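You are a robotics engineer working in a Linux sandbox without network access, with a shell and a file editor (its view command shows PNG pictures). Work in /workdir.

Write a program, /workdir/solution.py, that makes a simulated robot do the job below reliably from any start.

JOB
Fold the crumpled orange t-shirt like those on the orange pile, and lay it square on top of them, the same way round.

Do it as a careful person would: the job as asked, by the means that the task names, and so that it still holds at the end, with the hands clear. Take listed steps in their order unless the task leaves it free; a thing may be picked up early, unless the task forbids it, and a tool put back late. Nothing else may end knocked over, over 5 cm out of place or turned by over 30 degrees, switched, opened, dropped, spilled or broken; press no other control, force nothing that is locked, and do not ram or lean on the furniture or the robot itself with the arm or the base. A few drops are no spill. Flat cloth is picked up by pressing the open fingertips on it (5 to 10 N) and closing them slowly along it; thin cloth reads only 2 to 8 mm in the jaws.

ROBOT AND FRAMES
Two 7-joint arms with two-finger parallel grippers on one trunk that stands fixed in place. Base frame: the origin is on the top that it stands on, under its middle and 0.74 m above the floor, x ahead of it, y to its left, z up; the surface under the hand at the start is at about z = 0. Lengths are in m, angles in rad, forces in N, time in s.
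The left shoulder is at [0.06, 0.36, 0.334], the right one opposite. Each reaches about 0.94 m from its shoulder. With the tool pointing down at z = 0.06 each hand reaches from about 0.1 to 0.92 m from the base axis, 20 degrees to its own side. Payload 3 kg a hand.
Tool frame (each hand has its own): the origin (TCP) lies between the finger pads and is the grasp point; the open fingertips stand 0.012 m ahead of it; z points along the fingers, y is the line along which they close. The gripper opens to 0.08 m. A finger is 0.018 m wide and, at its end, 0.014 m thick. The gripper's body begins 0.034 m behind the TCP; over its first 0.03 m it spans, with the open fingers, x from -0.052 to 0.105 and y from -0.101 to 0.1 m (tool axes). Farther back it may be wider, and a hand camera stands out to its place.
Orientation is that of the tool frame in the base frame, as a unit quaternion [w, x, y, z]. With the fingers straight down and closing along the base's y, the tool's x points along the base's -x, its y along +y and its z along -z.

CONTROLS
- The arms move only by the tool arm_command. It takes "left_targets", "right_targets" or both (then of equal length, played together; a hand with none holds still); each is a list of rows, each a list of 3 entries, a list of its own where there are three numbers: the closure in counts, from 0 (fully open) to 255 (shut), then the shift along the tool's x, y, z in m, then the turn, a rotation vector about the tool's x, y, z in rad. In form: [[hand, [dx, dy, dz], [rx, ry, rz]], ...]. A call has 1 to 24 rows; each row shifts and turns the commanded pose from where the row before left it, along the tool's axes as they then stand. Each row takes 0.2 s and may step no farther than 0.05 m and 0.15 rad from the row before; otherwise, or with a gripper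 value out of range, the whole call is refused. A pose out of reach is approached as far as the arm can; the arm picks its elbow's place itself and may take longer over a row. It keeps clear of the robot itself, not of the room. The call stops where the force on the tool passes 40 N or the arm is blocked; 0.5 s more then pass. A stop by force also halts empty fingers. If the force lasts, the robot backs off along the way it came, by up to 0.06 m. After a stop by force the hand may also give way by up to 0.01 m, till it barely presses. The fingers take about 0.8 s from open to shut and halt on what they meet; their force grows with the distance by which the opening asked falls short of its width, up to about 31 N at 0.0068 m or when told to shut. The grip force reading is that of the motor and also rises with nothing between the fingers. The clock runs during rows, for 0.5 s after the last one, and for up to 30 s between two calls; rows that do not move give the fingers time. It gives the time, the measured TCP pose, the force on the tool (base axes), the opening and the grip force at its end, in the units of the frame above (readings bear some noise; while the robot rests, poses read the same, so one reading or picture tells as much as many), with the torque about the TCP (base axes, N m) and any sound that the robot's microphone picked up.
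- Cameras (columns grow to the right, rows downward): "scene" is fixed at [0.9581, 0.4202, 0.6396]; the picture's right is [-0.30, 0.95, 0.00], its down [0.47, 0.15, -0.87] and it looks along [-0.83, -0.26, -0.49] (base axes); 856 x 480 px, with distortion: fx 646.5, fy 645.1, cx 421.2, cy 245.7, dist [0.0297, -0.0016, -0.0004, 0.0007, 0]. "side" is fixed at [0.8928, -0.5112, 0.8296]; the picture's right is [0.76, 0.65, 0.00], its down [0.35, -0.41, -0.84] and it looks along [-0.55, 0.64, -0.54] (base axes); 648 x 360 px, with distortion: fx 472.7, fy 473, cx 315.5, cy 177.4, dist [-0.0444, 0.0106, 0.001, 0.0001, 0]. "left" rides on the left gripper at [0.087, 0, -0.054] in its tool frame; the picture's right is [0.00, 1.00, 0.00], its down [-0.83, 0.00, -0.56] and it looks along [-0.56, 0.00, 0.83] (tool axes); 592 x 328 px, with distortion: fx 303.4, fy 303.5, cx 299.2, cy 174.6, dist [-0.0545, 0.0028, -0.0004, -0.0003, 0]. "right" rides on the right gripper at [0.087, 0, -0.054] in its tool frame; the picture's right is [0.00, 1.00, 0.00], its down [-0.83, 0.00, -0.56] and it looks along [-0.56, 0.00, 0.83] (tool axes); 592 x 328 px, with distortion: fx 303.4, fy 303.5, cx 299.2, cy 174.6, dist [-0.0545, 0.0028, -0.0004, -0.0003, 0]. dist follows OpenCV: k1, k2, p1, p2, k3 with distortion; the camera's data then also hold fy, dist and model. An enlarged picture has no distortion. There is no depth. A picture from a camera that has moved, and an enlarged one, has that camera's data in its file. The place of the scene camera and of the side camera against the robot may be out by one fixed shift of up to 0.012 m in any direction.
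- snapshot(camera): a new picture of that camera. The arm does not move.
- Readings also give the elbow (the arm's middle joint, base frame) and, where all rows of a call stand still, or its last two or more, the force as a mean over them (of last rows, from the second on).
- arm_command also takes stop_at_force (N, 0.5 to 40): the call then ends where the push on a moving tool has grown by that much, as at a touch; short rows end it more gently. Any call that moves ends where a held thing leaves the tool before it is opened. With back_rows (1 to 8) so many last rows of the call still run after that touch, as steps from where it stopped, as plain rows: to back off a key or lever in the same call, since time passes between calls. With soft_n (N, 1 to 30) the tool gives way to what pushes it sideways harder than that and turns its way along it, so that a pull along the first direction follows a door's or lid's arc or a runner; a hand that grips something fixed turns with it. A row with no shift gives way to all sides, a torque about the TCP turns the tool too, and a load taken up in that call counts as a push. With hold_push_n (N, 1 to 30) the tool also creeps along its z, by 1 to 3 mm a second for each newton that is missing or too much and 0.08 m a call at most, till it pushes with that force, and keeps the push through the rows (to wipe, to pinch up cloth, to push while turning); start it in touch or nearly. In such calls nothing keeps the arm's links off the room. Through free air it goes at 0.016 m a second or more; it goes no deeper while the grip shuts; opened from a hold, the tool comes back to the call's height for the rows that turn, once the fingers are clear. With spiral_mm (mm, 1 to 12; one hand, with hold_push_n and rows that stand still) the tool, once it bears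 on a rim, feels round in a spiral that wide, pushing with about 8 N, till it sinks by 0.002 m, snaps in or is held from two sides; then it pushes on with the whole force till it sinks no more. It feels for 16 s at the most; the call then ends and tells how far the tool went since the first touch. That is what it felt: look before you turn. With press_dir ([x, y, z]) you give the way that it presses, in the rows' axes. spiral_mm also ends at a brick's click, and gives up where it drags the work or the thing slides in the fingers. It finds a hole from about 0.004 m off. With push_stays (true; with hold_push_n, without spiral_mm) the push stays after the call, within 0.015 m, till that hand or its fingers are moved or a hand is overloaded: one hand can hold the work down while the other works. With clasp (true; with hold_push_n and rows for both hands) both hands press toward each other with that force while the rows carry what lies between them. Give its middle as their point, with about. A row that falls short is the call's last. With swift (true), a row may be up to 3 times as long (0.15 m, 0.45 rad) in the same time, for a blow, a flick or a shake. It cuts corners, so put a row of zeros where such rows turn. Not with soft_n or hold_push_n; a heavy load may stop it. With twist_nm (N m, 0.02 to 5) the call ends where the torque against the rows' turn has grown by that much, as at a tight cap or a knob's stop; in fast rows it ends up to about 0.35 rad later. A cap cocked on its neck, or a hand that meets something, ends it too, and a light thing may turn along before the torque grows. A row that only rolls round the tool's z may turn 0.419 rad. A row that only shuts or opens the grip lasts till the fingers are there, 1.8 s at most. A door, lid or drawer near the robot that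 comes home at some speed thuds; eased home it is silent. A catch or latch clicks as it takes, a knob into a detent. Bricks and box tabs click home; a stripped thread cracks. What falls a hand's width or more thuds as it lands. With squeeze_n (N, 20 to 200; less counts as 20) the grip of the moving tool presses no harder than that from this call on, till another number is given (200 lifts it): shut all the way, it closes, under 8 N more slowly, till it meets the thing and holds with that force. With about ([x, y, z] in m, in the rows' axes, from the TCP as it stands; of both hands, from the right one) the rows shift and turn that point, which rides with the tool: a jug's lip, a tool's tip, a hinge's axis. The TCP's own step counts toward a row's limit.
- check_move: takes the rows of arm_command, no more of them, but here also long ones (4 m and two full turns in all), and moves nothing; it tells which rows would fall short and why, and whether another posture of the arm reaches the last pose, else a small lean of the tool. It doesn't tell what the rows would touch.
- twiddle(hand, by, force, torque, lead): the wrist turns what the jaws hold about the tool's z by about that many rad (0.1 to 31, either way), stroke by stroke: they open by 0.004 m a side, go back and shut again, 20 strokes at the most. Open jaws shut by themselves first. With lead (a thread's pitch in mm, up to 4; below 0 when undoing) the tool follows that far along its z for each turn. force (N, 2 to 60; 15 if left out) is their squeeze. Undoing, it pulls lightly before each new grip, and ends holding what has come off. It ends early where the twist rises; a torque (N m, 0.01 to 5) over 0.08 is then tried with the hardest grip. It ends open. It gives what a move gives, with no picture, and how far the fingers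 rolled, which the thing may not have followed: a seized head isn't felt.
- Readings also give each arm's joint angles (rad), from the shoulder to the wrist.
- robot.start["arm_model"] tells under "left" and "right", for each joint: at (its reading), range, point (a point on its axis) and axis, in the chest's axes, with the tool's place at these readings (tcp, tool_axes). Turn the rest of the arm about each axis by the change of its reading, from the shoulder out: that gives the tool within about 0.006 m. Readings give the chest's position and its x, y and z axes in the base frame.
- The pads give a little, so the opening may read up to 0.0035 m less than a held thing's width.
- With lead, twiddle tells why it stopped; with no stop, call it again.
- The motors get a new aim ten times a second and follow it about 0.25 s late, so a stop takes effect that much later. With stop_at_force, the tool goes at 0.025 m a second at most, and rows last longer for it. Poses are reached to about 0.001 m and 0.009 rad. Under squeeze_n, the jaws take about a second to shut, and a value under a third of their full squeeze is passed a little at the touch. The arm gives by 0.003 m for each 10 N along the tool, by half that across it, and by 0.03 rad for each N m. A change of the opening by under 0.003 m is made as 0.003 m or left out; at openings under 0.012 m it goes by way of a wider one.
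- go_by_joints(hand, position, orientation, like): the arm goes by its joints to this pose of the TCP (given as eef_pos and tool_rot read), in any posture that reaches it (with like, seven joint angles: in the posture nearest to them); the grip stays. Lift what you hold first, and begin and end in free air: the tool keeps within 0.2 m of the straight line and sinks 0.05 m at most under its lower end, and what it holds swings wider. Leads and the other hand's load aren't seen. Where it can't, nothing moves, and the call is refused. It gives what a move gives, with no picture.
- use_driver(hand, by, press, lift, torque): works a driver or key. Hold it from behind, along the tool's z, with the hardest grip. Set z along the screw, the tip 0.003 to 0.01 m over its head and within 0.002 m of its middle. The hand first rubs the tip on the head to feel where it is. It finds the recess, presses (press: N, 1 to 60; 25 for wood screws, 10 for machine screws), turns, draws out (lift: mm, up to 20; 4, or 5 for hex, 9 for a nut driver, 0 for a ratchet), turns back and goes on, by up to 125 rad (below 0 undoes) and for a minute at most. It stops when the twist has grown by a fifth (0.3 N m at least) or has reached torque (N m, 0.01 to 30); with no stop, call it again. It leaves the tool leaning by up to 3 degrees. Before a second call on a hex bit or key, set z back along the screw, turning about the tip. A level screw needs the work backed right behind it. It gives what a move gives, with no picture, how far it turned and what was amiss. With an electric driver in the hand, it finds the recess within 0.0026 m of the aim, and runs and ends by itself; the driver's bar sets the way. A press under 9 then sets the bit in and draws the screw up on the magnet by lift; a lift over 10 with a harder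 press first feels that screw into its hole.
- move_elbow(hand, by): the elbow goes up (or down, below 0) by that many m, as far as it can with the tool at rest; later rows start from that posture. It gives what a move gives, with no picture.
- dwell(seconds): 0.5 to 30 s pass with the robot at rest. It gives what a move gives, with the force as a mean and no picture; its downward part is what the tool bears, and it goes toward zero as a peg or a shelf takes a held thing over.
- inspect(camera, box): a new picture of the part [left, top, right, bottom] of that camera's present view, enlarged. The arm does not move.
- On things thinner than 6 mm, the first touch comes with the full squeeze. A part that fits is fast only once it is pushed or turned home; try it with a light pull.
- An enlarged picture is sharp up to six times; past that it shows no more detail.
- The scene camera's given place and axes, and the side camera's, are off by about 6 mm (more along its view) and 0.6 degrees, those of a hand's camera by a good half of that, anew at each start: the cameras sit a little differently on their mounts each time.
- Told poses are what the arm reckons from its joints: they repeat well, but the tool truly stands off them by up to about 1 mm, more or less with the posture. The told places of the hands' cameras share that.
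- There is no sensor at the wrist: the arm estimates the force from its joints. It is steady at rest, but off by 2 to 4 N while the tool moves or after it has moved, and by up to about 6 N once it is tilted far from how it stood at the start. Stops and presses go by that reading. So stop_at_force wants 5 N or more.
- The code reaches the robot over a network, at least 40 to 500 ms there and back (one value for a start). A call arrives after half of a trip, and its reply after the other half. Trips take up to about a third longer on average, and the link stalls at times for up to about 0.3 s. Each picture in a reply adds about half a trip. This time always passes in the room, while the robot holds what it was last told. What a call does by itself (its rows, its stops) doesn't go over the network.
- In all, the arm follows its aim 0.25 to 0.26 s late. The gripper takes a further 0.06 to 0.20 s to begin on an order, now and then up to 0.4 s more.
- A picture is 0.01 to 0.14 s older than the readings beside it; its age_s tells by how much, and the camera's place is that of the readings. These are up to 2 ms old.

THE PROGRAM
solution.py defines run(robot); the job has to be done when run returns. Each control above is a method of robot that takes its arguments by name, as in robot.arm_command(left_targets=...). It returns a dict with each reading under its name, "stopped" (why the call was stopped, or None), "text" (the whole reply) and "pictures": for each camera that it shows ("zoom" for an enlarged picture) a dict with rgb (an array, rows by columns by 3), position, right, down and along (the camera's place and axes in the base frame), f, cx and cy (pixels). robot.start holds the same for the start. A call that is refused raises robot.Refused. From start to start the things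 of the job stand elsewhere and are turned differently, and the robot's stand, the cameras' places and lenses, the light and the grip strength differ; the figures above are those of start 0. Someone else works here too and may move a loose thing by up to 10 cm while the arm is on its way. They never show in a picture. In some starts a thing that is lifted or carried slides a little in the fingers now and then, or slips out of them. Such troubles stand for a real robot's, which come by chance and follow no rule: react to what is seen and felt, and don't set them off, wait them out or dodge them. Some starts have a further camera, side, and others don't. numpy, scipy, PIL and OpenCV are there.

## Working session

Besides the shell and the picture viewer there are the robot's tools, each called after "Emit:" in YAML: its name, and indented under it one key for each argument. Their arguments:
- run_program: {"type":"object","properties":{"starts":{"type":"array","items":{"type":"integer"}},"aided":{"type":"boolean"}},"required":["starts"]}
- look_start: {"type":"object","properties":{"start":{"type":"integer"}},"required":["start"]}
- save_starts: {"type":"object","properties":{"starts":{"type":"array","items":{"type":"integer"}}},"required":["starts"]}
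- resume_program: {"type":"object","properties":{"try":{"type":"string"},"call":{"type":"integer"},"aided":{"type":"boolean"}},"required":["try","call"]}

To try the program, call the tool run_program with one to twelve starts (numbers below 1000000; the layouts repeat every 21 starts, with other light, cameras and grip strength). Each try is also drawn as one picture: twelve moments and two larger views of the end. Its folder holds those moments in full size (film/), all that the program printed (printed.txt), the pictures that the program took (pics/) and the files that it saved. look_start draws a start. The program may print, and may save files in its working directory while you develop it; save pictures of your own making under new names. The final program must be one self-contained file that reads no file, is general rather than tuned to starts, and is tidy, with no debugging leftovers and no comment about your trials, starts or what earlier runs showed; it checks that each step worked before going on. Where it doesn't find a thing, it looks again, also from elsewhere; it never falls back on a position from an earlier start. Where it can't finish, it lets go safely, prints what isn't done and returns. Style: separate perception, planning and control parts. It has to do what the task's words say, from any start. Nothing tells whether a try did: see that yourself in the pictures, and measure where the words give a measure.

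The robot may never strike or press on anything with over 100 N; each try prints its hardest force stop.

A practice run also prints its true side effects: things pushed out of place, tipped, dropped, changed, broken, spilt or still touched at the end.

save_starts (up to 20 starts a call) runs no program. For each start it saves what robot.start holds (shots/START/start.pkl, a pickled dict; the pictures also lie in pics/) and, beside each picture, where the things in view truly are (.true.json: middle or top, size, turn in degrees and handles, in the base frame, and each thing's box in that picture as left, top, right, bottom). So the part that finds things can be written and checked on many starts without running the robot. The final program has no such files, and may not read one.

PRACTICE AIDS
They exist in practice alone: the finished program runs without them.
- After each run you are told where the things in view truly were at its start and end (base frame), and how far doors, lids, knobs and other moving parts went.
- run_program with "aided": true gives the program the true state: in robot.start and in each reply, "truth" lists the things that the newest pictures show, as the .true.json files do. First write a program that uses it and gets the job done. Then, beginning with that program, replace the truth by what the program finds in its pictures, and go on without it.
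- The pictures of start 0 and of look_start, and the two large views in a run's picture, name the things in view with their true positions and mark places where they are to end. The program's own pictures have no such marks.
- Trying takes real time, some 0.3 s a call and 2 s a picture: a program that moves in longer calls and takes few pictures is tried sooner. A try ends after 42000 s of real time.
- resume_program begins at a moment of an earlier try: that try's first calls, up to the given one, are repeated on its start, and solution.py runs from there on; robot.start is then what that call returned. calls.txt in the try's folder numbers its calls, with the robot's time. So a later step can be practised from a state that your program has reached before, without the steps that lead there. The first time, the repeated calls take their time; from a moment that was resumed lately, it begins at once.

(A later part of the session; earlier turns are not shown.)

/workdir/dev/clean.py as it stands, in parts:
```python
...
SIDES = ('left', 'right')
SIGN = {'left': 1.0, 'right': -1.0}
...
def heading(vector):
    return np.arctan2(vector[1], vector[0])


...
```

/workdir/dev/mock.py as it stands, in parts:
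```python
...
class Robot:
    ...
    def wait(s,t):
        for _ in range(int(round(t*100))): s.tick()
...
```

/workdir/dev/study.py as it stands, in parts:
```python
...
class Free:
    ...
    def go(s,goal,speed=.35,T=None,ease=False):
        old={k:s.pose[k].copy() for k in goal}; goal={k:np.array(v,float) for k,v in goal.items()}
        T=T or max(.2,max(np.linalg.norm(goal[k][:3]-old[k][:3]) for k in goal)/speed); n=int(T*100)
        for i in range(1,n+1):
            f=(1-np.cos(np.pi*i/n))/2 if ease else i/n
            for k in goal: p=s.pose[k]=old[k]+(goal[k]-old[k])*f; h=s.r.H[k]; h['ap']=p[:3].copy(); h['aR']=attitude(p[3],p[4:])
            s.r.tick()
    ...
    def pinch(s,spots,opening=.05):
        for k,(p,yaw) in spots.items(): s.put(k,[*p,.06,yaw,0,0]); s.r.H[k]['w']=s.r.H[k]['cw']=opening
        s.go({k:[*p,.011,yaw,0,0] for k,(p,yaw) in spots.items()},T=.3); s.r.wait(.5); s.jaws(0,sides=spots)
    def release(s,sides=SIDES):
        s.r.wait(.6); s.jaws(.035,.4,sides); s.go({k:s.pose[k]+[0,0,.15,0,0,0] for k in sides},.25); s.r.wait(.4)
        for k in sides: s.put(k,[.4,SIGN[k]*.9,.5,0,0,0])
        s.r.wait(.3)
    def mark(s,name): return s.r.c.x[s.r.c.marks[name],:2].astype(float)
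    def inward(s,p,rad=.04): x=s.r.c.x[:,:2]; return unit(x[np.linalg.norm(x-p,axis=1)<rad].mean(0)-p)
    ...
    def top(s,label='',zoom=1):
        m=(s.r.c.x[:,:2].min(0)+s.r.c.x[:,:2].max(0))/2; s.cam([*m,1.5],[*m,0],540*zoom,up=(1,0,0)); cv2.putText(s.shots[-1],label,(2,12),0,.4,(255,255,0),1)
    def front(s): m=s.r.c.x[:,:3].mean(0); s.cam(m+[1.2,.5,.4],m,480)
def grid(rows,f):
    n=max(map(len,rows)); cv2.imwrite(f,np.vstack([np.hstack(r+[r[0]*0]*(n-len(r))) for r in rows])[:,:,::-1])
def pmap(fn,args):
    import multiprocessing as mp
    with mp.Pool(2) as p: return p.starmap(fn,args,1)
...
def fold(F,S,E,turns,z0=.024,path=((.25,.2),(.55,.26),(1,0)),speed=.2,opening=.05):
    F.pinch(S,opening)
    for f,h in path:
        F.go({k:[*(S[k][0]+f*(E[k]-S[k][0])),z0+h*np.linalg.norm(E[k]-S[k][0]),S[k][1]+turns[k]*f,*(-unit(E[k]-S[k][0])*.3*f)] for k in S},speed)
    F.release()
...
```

View /workdir/pics/o.png

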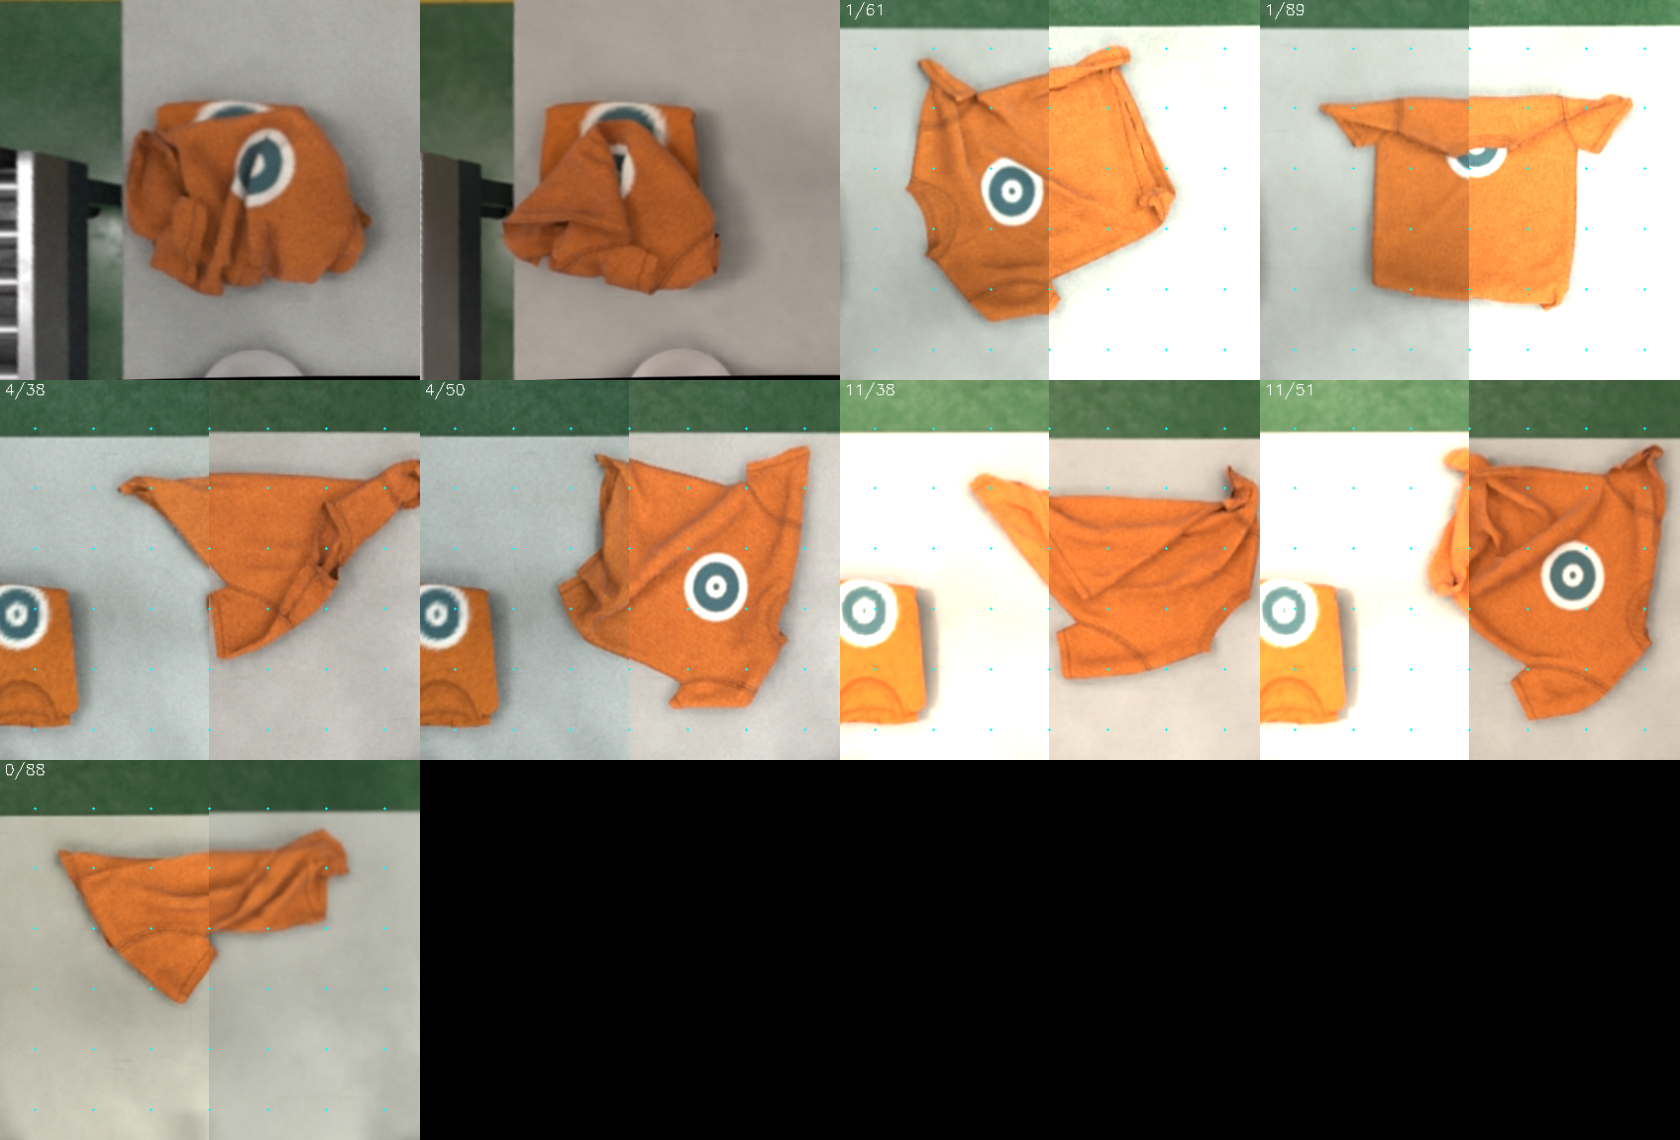

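```bash
cd /workdir; cat dev/cloth.py dev/study.py; sed -n 150,223p dev/mock.py
```

```text
import numpy as np, cv2
from scipy.spatial import Delaunay
from jit import jit
@jit
def integrate(x:'V',xp:'V',v:'V',nrm:'V',w:'F',tgt:'V',n:'i',dt:'f',damp:'f',air:'f',frac:'f'):
    g=vec(0.0,0.0,-9.81)*dt
    for i in range(n):
        xp[i]=x[i]
        if w[i]>0.0:
            m=nrm[i]; u=v[i]*damp+g; s=dot(u,m)
            x[i]+=(u-m*(s*min(air*(abs(s)+0.15),0.5)))*dt
        else: x[i]+=(tgt[i]-x[i])*frac
    return 0
@jit
def stretch(x:'V',xp:'V',w:'F',E:'I',L:'F',n:'i',alpha:'f',soft:'f',visc:'f',f:'V'):
    for e in range(n):
        a=E[e+e]; b=E[e+e+1]; wa=w[a]; wb=w[b]; d=x[b]-x[a]; l=sqrt(dot(d,d))+1e-9; c=l-L[e]
        if c<0.0: c*=soft
        d=d*(c/(l*(wa+wb+alpha)))+(d-xp[b]+xp[a])*visc
        x[a]+=d*wa; x[b]-=d*wb; f[a]+=d; f[b]-=d
    return 0
@jit
def bend(x:'V',w:'F',B:'I',K:'V',n:'i',k:'f'):
    for e in range(n):
        j=e*4; a=B[j]; b=B[j+1]; c=B[j+2]; d=B[j+3]; q=K[e]
        s=(x[a]*X(q)+x[b]*Y(q)+x[c]*Z(q)+x[d]*W(q))*k
        x[a]-=s*(X(q)*w[a]); x[b]-=s*(Y(q)*w[b]); x[c]-=s*(Z(q)*w[c]); x[d]-=s*(W(q)*w[d])
    return 0
@jit
def broad(x:'V',uv:'V',w:'F',T:'I',n:'i',nt:'i',head:'I',nxt:'I',P:'I',start:'I',cap:'i',cell:'f',r:'f',near:'f'):
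    for i in range(32768): head[i]=-1
    for i in range(n):
        p=x[i]/cell; h=((toi(X(p))&31)<<10)|((toi(Y(p))&31)<<5)|(toi(Z(p))&31); nxt[i]=head[h]; head[h]=i
    m=0
    for t in range(nt):
        start[t]=m; a=T[t*3]; b=T[t*3+1]; c=T[t*3+2]; A=x[a]; e1=x[b]-A; e2=x[c]-A
        lo=(min(min(A,x[b]),x[c])-r)/cell; hi=(max(max(A,x[b]),x[c])+r)/cell
        N=cross(e1,e2); ar=sqrt(dot(N,N))+1e-12; N=N/ar; g1=cross(e2,N)/ar; g2=cross(N,e1)/ar; cu=(uv[a]+uv[b]+uv[c])/3.0; mg=-r*45.0
        for i in range(toi(X(lo)),toi(X(hi))+1):
            for j in range(toi(Y(lo)),toi(Y(hi))+1):
                for k in range(toi(Z(lo)),toi(Z(hi))+1):
                    q=head[((i&31)<<10)|((j&31)<<5)|(k&31)]
                    while q>=0:
                        d=x[q]-A
                        if abs(dot(d,N))<r+0.002:
                            u=dot(d,g1); v=dot(d,g2)
                            if u>mg and v>mg and 1.0-u-v>mg and q!=a and q!=b and q!=c and m<cap:
                                d=uv[q]-cu
                                if dot(d,d)>near: P[m]=q; m+=1
                        q=nxt[q]
    start[nt]=m
    return m
@jit
def narrow(x:'V',xp:'V',w:'F',T:'I',nt:'i',P:'I',start:'I',th:'f',mu:'f',cap:'f'):
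    for t in range(nt):
        if start[t]==start[t+1]: continue
        a=T[t*3]; b=T[t*3+1]; c=T[t*3+2]; A=x[a]; e1=x[b]-A; e2=x[c]-A
        N=cross(e1,e2); ar=1.0/(sqrt(dot(N,N))+1e-12); N=N*ar; g1=cross(e2,N)*ar; g2=cross(N,e1)*ar
        for m in range(start[t],start[t+1]):
            q=P[m]; d=x[q]-A; u=dot(d,g1); v=dot(d,g2); s=1.0-u-v
            if min(min(u,v),s)<-0.12: continue
            h=dot(d,N)
            if abs(h)>th+th: continue
            d=x[q]-x[a]*s-x[b]*u-x[c]*v; h=dot(d,N); r=d-(xp[q]-xp[a]*s-xp[b]*u-xp[c]*v); hr=dot(r,N); sg=1.0
            if h-hr<0.0: sg=-1.0
            pen=th-h*sg
            if pen<=0.0: continue
            pen=min(pen,max(0.0,-hr*sg)+cap); r=r-N*hr
            h=sqrt(dot(r,r))+1e-12; h=min(1.0,mu*pen/h); d=(N*(pen*sg)-r*h)/(w[q]+w[a]*s*s+w[b]*u*u+w[c]*v*v+0.05)
            x[q]+=d*w[q]; x[a]-=d*(w[a]*s); x[b]-=d*(w[b]*u); x[c]-=d*(w[c]*v)
    return 0
@jit
def boxes(x:'V',xp:'V',w:'F',n:'i',B:'V',nb:'i',t:'f'):
    for b in range(nb):
        j=b*7; c=B[j]+B[j+5]*t; e0=B[j+1]; e1=B[j+2]; e2=B[j+3]; H=B[j+4]; rad=X(B[j+6]); mu=Y(B[j+6]); R2=Z(B[j+6])
        for i in range(n):
            d=x[i]-c
            if dot(d,d)>R2 or w[i]==0.0: continue
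            l=vec(dot(d,e0),dot(d,e1),dot(d,e2)); o=l-max(min(l,H),-H); s=dot(o,o)
            if s>rad*rad: continue
            if s>1e-14: s=sqrt(s); o=o/s; pen=rad-s
            else:
                q=H-abs(l); pen=min(min(X(q),Y(q)),Z(q)); o=l/(abs(l)+1e-12)
                if X(q)==pen: o=o*vec(1.0,0.0,0.0)
                elif Y(q)==pen: o=o*vec(0.0,1.0,0.0)
                else: o=o*vec(0.0,0.0,1.0)
                pen+=rad
            pen=min(pen,0.0015); N=e0*X(o)+e1*Y(o)+e2*Z(o); r=x[i]-xp[i]-B[j+5]; r=r-N*dot(r,N)
            s=sqrt(dot(r,r))+1e-12; s=min(1.0,mu*pen/s); x[i]+=N*pen-r*s
    return 0
@jit
def finish(x:'V',xp:'V',v:'V',n:'i',idt:'f'):
    for i in range(n):
        u=(x[i]-xp[i])*idt; s=sqrt(dot(u,u))+1e-9; v[i]=u*min(1.0,2.5/s)
    return 0
@jit
def normals(x:'V',T:'I',n:'i',nt:'i',N:'V'):
    for i in range(n): N[i]=0.0
    for t in range(nt):
        a=T[t*3]; b=T[t*3+1]; c=T[t*3+2]; m=cross(x[b]-x[a],x[c]-x[a]); N[a]+=m; N[b]+=m; N[c]+=m
    for i in range(n): m=N[i]; N[i]=m/(sqrt(dot(m,m))+1e-12)
    return 0
@jit
def raster(p:'V',T:'I',nt:'i',Wd:'i',Ht:'i',out:'V',ids:'I',base:'i'):
    for t in range(nt):
        A=p[T[t*3]]; B=p[T[t*3+1]]; C=p[T[t*3+2]]; lo=min(min(A,B),C); hi=max(max(A,B),C)
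        if Z(lo)<=0.0: continue
        e1=B-A; e2=C-A; det=X(e1)*Y(e2)-Y(e1)*X(e2)
        if abs(det)<1e-9: continue
        for j in range(max(0,toi(Y(lo))+1),min(Ht,toi(Y(hi))+1)):
            dy=tof(j)-Y(A)
            for i in range(max(0,toi(X(lo))+1),min(Wd,toi(X(hi))+1)):
                dx=tof(i)-X(A); u=(dx*Y(e2)-dy*X(e2))/det; v=(dy*X(e1)-dx*Y(e1))/det
                if min(min(u,v),1.0-u-v)<-1e-5: continue
                z=Z(A)+Z(e1)*u+Z(e2)*v; k=j*Wd+i
                if z>Z(out[k]): out[k]=vec(u,v,z); ids[k]=t+base
    return 0
f32=lambda a:np.ascontiguousarray(a,np.float32); i32=lambda a:np.ascontiguousarray(a,np.int32)
def v4(a): a=np.asarray(a); return f32(np.concatenate([a,np.zeros(a.shape[:-1]+(4-a.shape[-1],))],-1))
DIM=dict(hem=(0.175,0),pit=(0.175,0.275),cuff=(0.214,0.262),tip=(0.268,0.353),sh=(0.16,0.428),neck=(0.056,0.475),front=0.02,back=0.02,print_y=0.297)
def mesh(h=0.017,D=DIM,layers=2):
    pts=[];index={};tris=[];side=[];uvs=[]
    def line(a,b): a,b=np.array(a,float),np.array(b,float); k=max(1,round(np.linalg.norm(b-a)/h)); return [a+(b-a)*i/k for i in range(k)]
    m=lambda p:(-p[0],p[1])
    for s in (1,-1)[:layers]:
        nx,ny=D['neck']; dep=D['front'] if s>0 else D['back']; k=round((2*nx+1.1*dep)/h)
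        segs=[(line(m(D['hem']),D['hem']),0),(line(D['hem'],D['pit']),1),(line(D['pit'],D['cuff']),1),(line(D['cuff'],D['tip']),0),(line(D['tip'],D['sh']),1),(line(D['sh'],D['neck']),1),
              ([np.array([nx*np.cos(a),ny-dep*np.sin(a)]) if s>0 else np.array([nx*(1-2*a/np.pi),ny-dep*np.sin(a)]) for a in np.arange(k)*np.pi/k],0),
              (line(m(D['neck']),m(D['sh'])),1),(line(m(D['sh']),m(D['tip'])),1),(line(m(D['tip']),m(D['cuff'])),0),(line(m(D['cuff']),m(D['pit'])),1),(line(m(D['pit']),m(D['hem'])),1)]
        Bd=np.array([p for l,_ in segs for p in l]); seam=[bool(k or i==0) for l,k in segs for i in range(len(l))]; poly=f32(Bd*1000)
        inn=[(x+h/2*(j%2)+s*h/4,y+(s>0)*h*0.29) for j,y in enumerate(np.arange(h*0.75,0.7,h*0.866)) for x in np.arange(-0.45,0.45,h)]
        inn=np.array([p for p in inn if cv2.pointPolygonTest(poly,(p[0]*1000,p[1]*1000),True)>h*600]); P=np.vstack([Bd,inn])
        for it in range(6):
            T=np.array([t for t in Delaunay(P).simplices if cv2.pointPolygonTest(poly,tuple(map(float,P[t].mean(0)*1000)),True)>1.0])
            if it<5:
                S=np.zeros_like(P);c=np.zeros(len(P))
                for a in range(3): np.add.at(S,T[:,a],P[T].mean(1)); np.add.at(c,T[:,a],1)
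                P[len(Bd):]=(S/np.maximum(c,1)[:,None])[len(Bd):]
        ids=[]
        for i,p in enumerate(P):
            sm=i<len(Bd) and seam[i]; key=tuple(np.round(p,5))+((0,) if sm else (s,))
            if key not in index: index[key]=len(pts); pts.append([p[0],p[1],0 if sm else s])
            ids.append(index[key])
        T=np.array(ids)[T]; tris+=list(T if s>0 else T[:,::-1]); side+=[s]*len(T)
    return np.array(pts),np.array(tris),np.array(side)
class Cloth:
    def __init__(s,bendk=0.012,mu=0.5,mu_table=0.5,air=4.0,D=DIM,layers=1,h=0.014):
        s.D=D; s.layers=layers; s.h=h; s.rest,T,s.side=mesh(h,D,layers); s.T=i32(T); s.n=len(s.rest); R=s.rest[:,:2]; s.th=0.0024 if layers==2 else 0.0042
        if layers==1: s.rest[:,2]=0
        ed={}
        for ti,t in enumerate(T):
            for k in range(3): ed.setdefault(tuple(sorted((t[k],t[(k+1)%3]))),[]).append((t[(k+2)%3],s.side[ti]))
        E=np.array(list(ed)); E=E[np.random.RandomState(0).permutation(len(E))]; s.E=i32(E); s.L=f32(np.linalg.norm(R[E[:,0]]-R[E[:,1]],axis=1)); s.E2=i32(E[::-1]); s.L2=f32(s.L[::-1])
        B=[];K=[]
        for (a,b),o in ed.items():
            if len(o)==2 and o[0][1]==o[1][1]:
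                q=[a,b,o[0][0],o[1][0]]; B.append(q); K.append(np.linalg.svd(np.c_[R[q],np.ones(4)].T)[2][-1])
        p=np.random.RandomState(0).permutation(len(B)); s.B=i32(np.array(B)[p]); s.K=f32(np.array(K)[p])
        s.x=v4(s.rest*[1,1,0.0015]+[0,0,0.003]); s.xp=s.x.copy(); s.v=s.x*0; s.N=s.x*0; s.f=s.x*0; s.tgt=s.x*0; s.w=np.ones(s.n,np.float32)
        s.uv=v4(s.rest*[1,1,0.02]); s.bendk,s.mu,s.mu_table,s.air=bendk,mu,mu_table,air
        s.head=np.zeros(32768,np.int32); s.nxt=np.zeros(s.n,np.int32); s.P=np.zeros(300000,np.int32); s.start=np.zeros(len(T)+1,np.int32); s.calm=0
        s.marks={k+sg:int(np.argmin(np.linalg.norm(R-np.array(D[k])*[m,1],axis=1))) for k in('hem','tip','sh','neck','cuff','pit') for sg,m in(('+',1),('-',-1))}
    def step(s,B,sub=10,dt=0.001):
        """B: (nb,7,4) boxes: centre, axes, half size, motion per substep, (radius, mu, reach^2)"""
        normals(s.x,s.T,s.n,len(s.T),s.N); s.f[:]=0; x,xp,w=s.x,s.xp,s.w
        vm=float(np.abs(s.v).max()); s.np=broad(x,s.uv,w,s.T,s.n,len(s.T),s.head,s.nxt,s.P,s.start,len(s.P),0.022,s.th+0.0016+min(0.006,vm*0.007),(s.h*1.25)**2)
        for k in range(sub):
            integrate(x,xp,s.v,s.N,w,s.tgt,s.n,dt,1-1.5*dt,s.air*dt,1/(sub-k))
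            bend(x,w,s.B,s.K,len(s.B),s.bendk)
            stretch(x,xp,w,s.E,s.L,len(s.L),0.05,0.25,0.01,s.f); stretch(x,xp,w,s.E2,s.L2,len(s.L),0.05,0.25,0.01,s.f)
            narrow(x,xp,w,s.T,len(s.T),s.P,s.start,s.th,s.mu,0.0001)
            boxes(x,xp,w,s.n,B,len(B),float(k+1)); finish(x,xp,s.v,s.n,1/dt)
        s.f*=0.11/s.n/dt/dt/sub
def box(c,R,H,rad,mu,move=(0,0,0)):
    return v4([c,R[:,0],R[:,1],R[:,2],H,move,[rad,mu,(np.linalg.norm(H)+rad)**2]])
"""cloth-only study of lays: kinematics ignored"""
import sys,os; os.environ['OMP_NUM_THREADS']=os.environ['OPENBLAS_NUM_THREADS']='1'
sys.path.insert(0,'/workdir/dev')
import mock,numpy as np,cv2,pickle
from scipy.spatial.transform import Rotation as Rot
exec(open('/workdir/src/a_head.py').read()+open('/workdir/src/b_percept.py').read()+open('/workdir/src/c_plan.py').read())
class Free:
    def __init__(s,seed,flat,**kw):
        s.r=r=mock.Robot(seed,None,flat=flat,**kw); r.table=(-.5,1.5,-1.2,1.2); r.pile=np.array([3.,3.]); s.pose={}; s.shots=[]
        for k in SIDES: s.put(k,[.4,SIGN[k]*.4,.5,0,0,0])
        r.wait(.3)
    def put(s,k,p):
        h=s.r.H[k]; p=s.pose[k]=np.array(p,float); R=attitude(p[3],p[4:])
        for a in('p','m','ap'): h[a]=p[:3].copy()
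        for a in('R','mR','aR'): h[a]=R.copy()
    def go(s,goal,speed=.35,T=None,ease=False):
        old={k:s.pose[k].copy() for k in goal}; goal={k:np.array(v,float) for k,v in goal.items()}
        T=T or max(.2,max(np.linalg.norm(goal[k][:3]-old[k][:3]) for k in goal)/speed); n=int(T*100)
        for i in range(1,n+1):
            f=(1-np.cos(np.pi*i/n))/2 if ease else i/n
            for k in goal: p=s.pose[k]=old[k]+(goal[k]-old[k])*f; h=s.r.H[k]; h['ap']=p[:3].copy(); h['aR']=attitude(p[3],p[4:])
            s.r.tick()
    def jaws(s,w,t=.6,sides=SIDES):
        for k in sides: s.r.H[k]['cw']=w
        s.r.wait(t)
    def pinch(s,spots,opening=.05):
        for k,(p,yaw) in spots.items(): s.put(k,[*p,.06,yaw,0,0]); s.r.H[k]['w']=s.r.H[k]['cw']=opening
        s.go({k:[*p,.011,yaw,0,0] for k,(p,yaw) in spots.items()},T=.3); s.r.wait(.5); s.jaws(0,sides=spots)
    def release(s,sides=SIDES):
        s.r.wait(.6); s.jaws(.035,.4,sides); s.go({k:s.pose[k]+[0,0,.15,0,0,0] for k in sides},.25); s.r.wait(.4)
        for k in sides: s.put(k,[.4,SIGN[k]*.9,.5,0,0,0])
        s.r.wait(.3)
    def mark(s,name): return s.r.c.x[s.r.c.marks[name],:2].astype(float)
    def inward(s,p,rad=.04): x=s.r.c.x[:,:2]; return unit(x[np.linalg.norm(x-p,axis=1)<rad].mean(0)-p)
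    def cam(s,p,at_,f,W=240,H=240,up=(0,0,1)):
        p=np.array(p,float); a=unit(np.array(at_)-p); r=unit(np.cross(a,up)); c=s.r.c
        caps=mock.kin.capsules; mock.kin.capsules=lambda k,q:[]
        im=s.r.render(dict(position=p,right=r,down=np.cross(a,r),along=a,f=f,cx=W/2,cy=H/2),W,H); mock.kin.capsules=caps
        s.shots.append(np.clip(im,0,255).astype(np.uint8))
    def top(s,label='',zoom=1):
        m=(s.r.c.x[:,:2].min(0)+s.r.c.x[:,:2].max(0))/2; s.cam([*m,1.5],[*m,0],540*zoom,up=(1,0,0)); cv2.putText(s.shots[-1],label,(2,12),0,.4,(255,255,0),1)
    def front(s): m=s.r.c.x[:,:3].mean(0); s.cam(m+[1.2,.5,.4],m,480)
def grid(rows,f):
    n=max(map(len,rows)); cv2.imwrite(f,np.vstack([np.hstack(r+[r[0]*0]*(n-len(r))) for r in rows])[:,:,::-1])
def pmap(fn,args):
    import multiprocessing as mp
    with mp.Pool(2) as p: return p.starmap(fn,args,1)
def lay(F,names,depth,way,inset=.022,drag=.05,bounce=True,shots=True,mid=None):
    P={k:F.mark(n) for k,n in zip(SIDES,names)}; I={k:F.inward(P[k]) for k in P}; S={k:(P[k]+inset*I[k],heading(I[k])) for k in P}; F.pinch(S)
    c=F.r.c; d=np.linalg.norm(c.rest[F.r.H['left']['held'][0],:2].mean(0)-c.rest[F.r.H['right']['held'][0],:2].mean(0))-.003; swing=wrapped(np.pi/2-heading(S['left'][0]-S['right'][0]))
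    Y={k:S[k][1]+swing+wrapped(2*(-SIGN[k]*np.pi/2-swing-S[k][1]))/2 for k in S}
    K=lambda x,z,pitch=0,toe=0,w=d:{k:[x,SIGN[k]*w/2,z,Y[k]-SIGN[k]*way*toe,-way*pitch,0] for k in SIDES}
    x0=.55-way*.25
    F.go({k:[*(S[k][0]*.75+np.array([x0,SIGN[k]*d/2])*.25),.55*depth,S[k][1]*.75+Y[k]*.25,0,0] for k in S}); F.go(K(x0,depth+.07,w=d-.04)); F.go(K(x0,depth+.07),T=1.2); F.r.wait(.7)
    if mid: mid(F,K,x0,depth,way)
    elif bounce: F.go(K(x0,depth+.16),.7); F.go(K(x0,depth+.07),.7)
    F.go(K(x0,depth+.03),.2)
    if shots: F.front()
    e=x0+way*(depth+drag); F.go(K(e-way*.08,.07,.3)); F.go(K(e,.02,.25,.4),.15); F.release()
def flatness(F):
    c=F.r.c; X=c.x[:,:2]-c.x[:,:2].mean(0); R=c.rest[:,:2]-c.rest[:,:2].mean(0); U,_,Vt=np.linalg.svd(R.T@X); return np.linalg.norm(R@U@Vt-X,axis=1).max()
def fold(F,S,E,turns,z0=.024,path=((.25,.2),(.55,.26),(1,0)),speed=.2,opening=.05):
    F.pinch(S,opening)
    for f,h in path:
        F.go({k:[*(S[k][0]+f*(E[k]-S[k][0])),z0+h*np.linalg.norm(E[k]-S[k][0]),S[k][1]+turns[k]*f,*(-unit(E[k]-S[k][0])*.3*f)] for k in S},speed)
    F.release()
def packet(bendk,layers,shots=True):
    F=Free(1,(.55,0,-1.5708,False),bendk=bendk,layers=layers)
    for sg in (-1,1):
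        g=max('+-',key=lambda g:sg*F.mark('hem'+g)[1]); S={}; E={}
        for k,n,w in zip(SIDES,('hem','tip'),(.108,.123)): p=F.mark(n+g); i=F.inward(p); S[k]=(p+.02*i,heading(i)); E[k]=np.array([S[k][0][0],2*sg*w-S[k][0][1]])
        fold(F,S,E,{'left':sg*np.pi/2,'right':0})
    if shots: F.top('strip %.3f L%d'%(bendk,layers))
    x=F.r.c.x; lo,hi=x[:,0].min(),x[:,0].max(); S={k:(np.array([lo+.02,SIGN[k]*.08]),np.pi/2) for k in SIDES}; E={k:np.array([hi-.04,S[k][0][1]]) for k in S}
    fold(F,S,E,dict.fromkeys(SIDES,0),z0=.03)
    if shots: F.top('%s'%np.ptp(F.r.c.x[:,:3],axis=0).round(3),1.8)
    return F
            if near: B+=[box(p0+R@[0,0,-.066],R,[.02,.09,.022],.011,.3,mv),box(p0+R@[0,0,-.18],R,[.01,.01,.06],.04,.3,mv),box(p0+R@[.07,0,-.06],R,[.025,.005,.005],.011,.3,mv)]+[box(p0+R@[0,sg*(h['w']/2+.009),-.016],R,[.004,.002,.017],.005,.3,mv) for sg in(-1,1)]
        c.calm=0 if active or np.percentile(np.abs(c.v[:,:3]).max(1),99)>.01 else c.calm+1
        if c.calm<20: c.step(f32(B)); s.busy=getattr(s,'busy',0)+.01
        s.t+=.01; s.ticks+=1
    def drop(s,h): i=h['held'][0]; s.c.w[i]=1; h['held'][0]=i[:0]; h['stop']=0
    def floor(s,p):
        tb=s.table
        if not(tb[0]<p[0]<tb[1] and tb[2]<p[1]<tb[3]): return -1
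        return .041 if (abs(p[:2]-s.pile)<[.122,.1075]).all() else .0005
    def wait(s,t):
        for _ in range(int(round(t*100))): s.tick()
    def begin(s):
        if s.c.x[:,2].max()<-.3 or np.ptp(s.c.x[:,:3],axis=0).max()<.08 or s.t>400: raise RuntimeError('shirt lost or time up')
        s.calls+=1; s.wait(min(30,time.process_time()-s.cpu)+s.trip/2)
    def end(s,stopped=None):
        s.wait(s.trip/2)
        if s.out: s.frames.append(s.overview())
        return s.reply(stopped)
    def arm_command(s,left_targets=None,right_targets=None,swift=False,stop_at_force=None,hold_push_n=None,squeeze_n=None,push_stays=None):
        rows={k:r for k,r in zip(SIDES,(left_targets,right_targets)) if r is not None}; n=len(next(iter(rows.values()))); lim=3 if swift else 1
        json.dumps(rows)
        for r in rows.values():
            if len(r)!=n or not 1<=n<=24 or any(not 0<=g<=255 or np.linalg.norm(d)>.05*lim or np.linalg.norm(w)>(max(.419,.15*lim) if abs(w[0])+abs(w[1])<1e-9 else .15*lim) for g,d,w in r) or swift and hold_push_n: raise s.Refused('bad rows')
        s.begin(); stopped=None; short=False; F0={k:s.H[k]['F'].copy() for k in rows}
        for i in range(n):
            old={};T=.2
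            for k,r in rows.items():
                h=s.H[k]; g,d,w=r[i]; old[k]=(h['ap'].copy(),h['aR'].copy()); h['cp']=h['cp']+h['cR']@d; h['cR']=h['cR']@Rot.from_rotvec(w).as_matrix()
                q,e,er=track(k,h['q'],h['cp'],h['cR']); T=max(T,np.abs(q-h['q']).max()/2.2); h['q']=q; h['goal']=kin.fk(k,q)[:2] if e>.003 or er>.02 else (h['cp'].copy(),h['cR'].copy())
                if e>.006 or er>.05: short=True; h['cp'],h['cR']=h['goal'][0].copy(),h['goal'][1].copy(); s.note('%s short by %.3f m %.2f rad at %s q=%s'%(k,e,er,h['cp'].round(2),q.round(1)))
                cw=.08*(1-g/255)
                if abs(cw-h['cw'])>1e-4 and np.abs(np.r_[d,w]).max()<1e-6: T=max(T,abs(cw-h['w'])/.1+.2)
                h['cw']=cw
                if stop_at_force: T=max(T,np.linalg.norm(d)/.025)
            g=kin.clearance(s.H['left']['q'],s.H['right']['q'])
            if g[0]<.005: s.note('clearance %.3f %s %s L%s R%s'%(g[0],g[1],g[2],s.H['left']['cp'].round(2),s.H['right']['cp'].round(2)))
            m=int(round(T*100))
            for j in range(1,m+1):
                for k in rows:
                    h=s.H[k]; p,R=old[k]
                    if hold_push_n and h.get('press',0)<hold_push_n: dz=h['cR'][:,2]*(.00016 if not h.get('press') else .00005); p+=dz; h['cp']=h['cp']+dz; h['goal']=(h['goal'][0]+dz,h['goal'][1])
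                    h['ap']=p+(h['goal'][0]-p)*j/m; h['aR']=R@Rot.from_rotvec(kin.logR(R.T@h['goal'][1])*j/m).as_matrix()
                s.tick()
                if stop_at_force and any(np.linalg.norm(s.H[k]['F']-F0[k])+s.H[k]['press']>stop_at_force for k in rows): stopped='touch'
                if any(s.H[k]['press']>40 for k in rows): stopped='force'; s.note('pressed 40 N')
                if stopped: break
            if stopped:
                for k in rows: h=s.H[k]; h['cp']=h['p'].copy(); h['cR']=h['R'].copy(); h['ap']=h['p'].copy(); h['aR']=h['R'].copy()
                break
            if short: break
        s.wait(.5); return s.end(stopped)
    def check_move(s,**kw): return dict(text='',stopped=None)
    def move_elbow(s,hand,by):
        s.begin(); h=s.H[hand]; h['q']=kin.ik(hand,h['cp'],h['cR'],np.r_[h['q'][:2],h['q'][2]*.5,h['q'][3:]],80,.1)[0]; s.wait(1.5); return s.end()
    def go_by_joints(s,hand,position,orientation,like=None):
        json.dumps([position,orientation,like]); s.begin(); h=s.H[hand]; R=Rot.from_quat(np.roll(orientation,-1)).as_matrix(); p=np.array(position)
        q,e,er=kin.ik(hand,p,R,np.array(like)*FLIP[hand]+OFF,80,0)
        if e>.003: raise s.Refused('no posture')
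        h['q']=q; h['cp'],h['cR'],h['ap'],h['aR']=p.copy(),R.copy(),p.copy(),R.copy(); s.wait(1.5); return s.end()
    def dwell(s,seconds): s.begin(); s.wait(seconds); return s.end()
    def shot(s,name,k,box_=None):
        s.begin(); pic=s.picture(k,box_); s.wait(s.trip); s.npic+=1
        if s.out: cv2.imwrite(f'{s.out}/pics/{s.calls:03d}_{name}.png',pic['rgb'][:,:,::-1]); json.dump({a:np.asarray(b).tolist() for a,b in pic.items() if a!='rgb'},open(f'{s.out}/pics/{s.calls:03d}_{name}.json','w'))
        r=s.reply(); r['pictures']={name:pic}; return r
    def snapshot(s,camera): return s.shot(camera,camera if camera in SIDES else 'left')
    def inspect(s,camera,box): return s.shot('zoom',camera,box)
    def verdict(s):
        c=s.c; P=(c.x[:,:2]-s.pile)@Rot.from_euler('z',s.pile_yaw).as_matrix()[:2,:2]; lo,hi=P.min(0),P.max(0); edge=np.r_[lo+[.122,.1075],hi-[.122,.1075]]
        neck=(P[c.marks['neck+']]+P[c.marks['neck-']])/2; k=np.argmin(np.linalg.norm(c.rest-[0,c.D['print_y']+.08,1],axis=1)); top=c.x[np.linalg.norm(P-P[k],axis=1)<.012,2].max()-c.x[k,2]
        if c.layers==1: top=max(0,top-.003)+(c.N[k,2]<.5)
        return dict(ok=bool(np.abs(edge).max()<.025 and np.abs(hi-lo-[.244,.215]).max()<.025 and top<.003 and abs(neck[1])<.025 and neck[0]<-.08),edges=(edge*1000).round().astype(int).tolist(),neck=(neck*1000).round().astype(int).tolist(),top=round(float(top),3),zmax=round(float(c.x[:,2].max()),3))
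    def film(s,name='film',cols=7,first=0,most=35):
        F=s.frames[first:]; F=[F[int(i)] for i in np.linspace(0,len(F)-1,min(most,len(F)))]; F+=[F[0]*0]*(-len(F)%cols)
        cv2.imwrite(f'{s.out}/{name}.png',np.vstack([np.hstack(F[i:i+cols]) for i in range(0,len(F),cols)])[:,:,::-1])
```

```bash
cd /workdir; cat > dev/k1.py <<'EOF'
from study import *
def one(bendk,layers,mu,mut):
    F=Free(1,(.47,0,-1.5708,False),bendk=bendk,layers=layers,mu=mu,mu_table=mut,h=.014 if layers==1 else .016)
    g={k:max('+-',key=lambda g:SIGN[k]*F.mark('hem'+g)[1]) for k in SIDES}
    P={k:F.mark('hem'+g[k]) for k in SIDES}; I={k:F.inward(P[k]) for k in P}; S={k:(P[k]+.022*I[k],heading(I[k])) for k in P}; F.pinch(S)
    K=lambda x,z,p=0,w=.312,toe=0:{k:[x,SIGN[k]*w/2,z,-SIGN[k]*(np.pi/2-toe),-p,0] for k in SIDES}
    F.go(K(.35,.25,w=.28)); F.go(K(.5,.54,w=.27)); F.r.wait(.8); F.go(K(.5,.54),T=.8); F.r.wait(.8); F.front(); F.go(K(.78,.49,-.6),T=1.4,ease=True); F.go(K(.325,.07),.3); F.go(K(.25,.02,toe=.4),.15); F.release()
    z=lambda:'%.0f'%(1e3*F.r.c.x[:,2].max())
    F.top('%g L%d mu %g %g z%s'%(bendk,layers,mu,mut,z()))
    for k0,sg in (('right',-1),('left',1)):
        S={};E={}; x=F.r.c.x[:,:2]
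        for k,n,w in zip(SIDES,('hem','tip'),(.111,.121)):
            p=F.mark(n+g[k0])
            if n=='tip': m=x[(x[:,0]>.5)]; p=m[np.argmax(sg*m[:,1]-.3*m[:,0])].astype(float)
            i=F.inward(p); S[k]=(p+.022*i,heading(i)); E[k]=np.array([S[k][0][0],2*sg*w-S[k][0][1]])
        fold(F,S,E,{'left':sg*np.pi/2,'right':0},path=((.25,.22),(.55,.3),(1,0)))
        F.top('z'+z())
    x=F.r.c.x; lo,hi=x[:,0].min(),x[:,0].max(); S={k:(np.array([lo+.02,SIGN[k]*.075]),np.pi/2) for k in SIDES}; E={k:np.array([hi-.05,S[k][0][1]]) for k in S}
    fold(F,S,E,dict.fromkeys(SIDES,0),z0=.03,path=((.25,.22),(.55,.3),(1,0))); F.top('z%s slide %.0f'%(z(),1e3*(F.r.c.x[:,0].max()-hi)))
    lo=F.r.c.x[:,0].min(); F.pinch({'left':(np.array([lo+.015,0]),np.pi/2)}); G=lambda x,z:{'left':[x,0,z,np.pi/2,0,0]}
    F.go(G(lo+.1,.15)); F.go(G(lo+.1,.31)); F.r.wait(1); F.go(G(lo+.1,.25)); F.go(G(lo+.25,.075),.15); F.go(G(lo+.31,.035),.1); F.release(['left']); F.top('z'+z())
    return F.shots
if __name__=='__main__':
    grid(pmap(one,[(.004,1,.5,.5),(.01,1,.5,.5),(.003,2,.5,.5),(.008,2,.5,.5),(.003,2,.7,.3),(.0015,2,.5,.5)]),'/workdir/pics/o.png')
EOF
cd dev; time python3 k1.py
```

```text
real	1m25.960s
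user	2m45.615s
sys	0m0.377s
```

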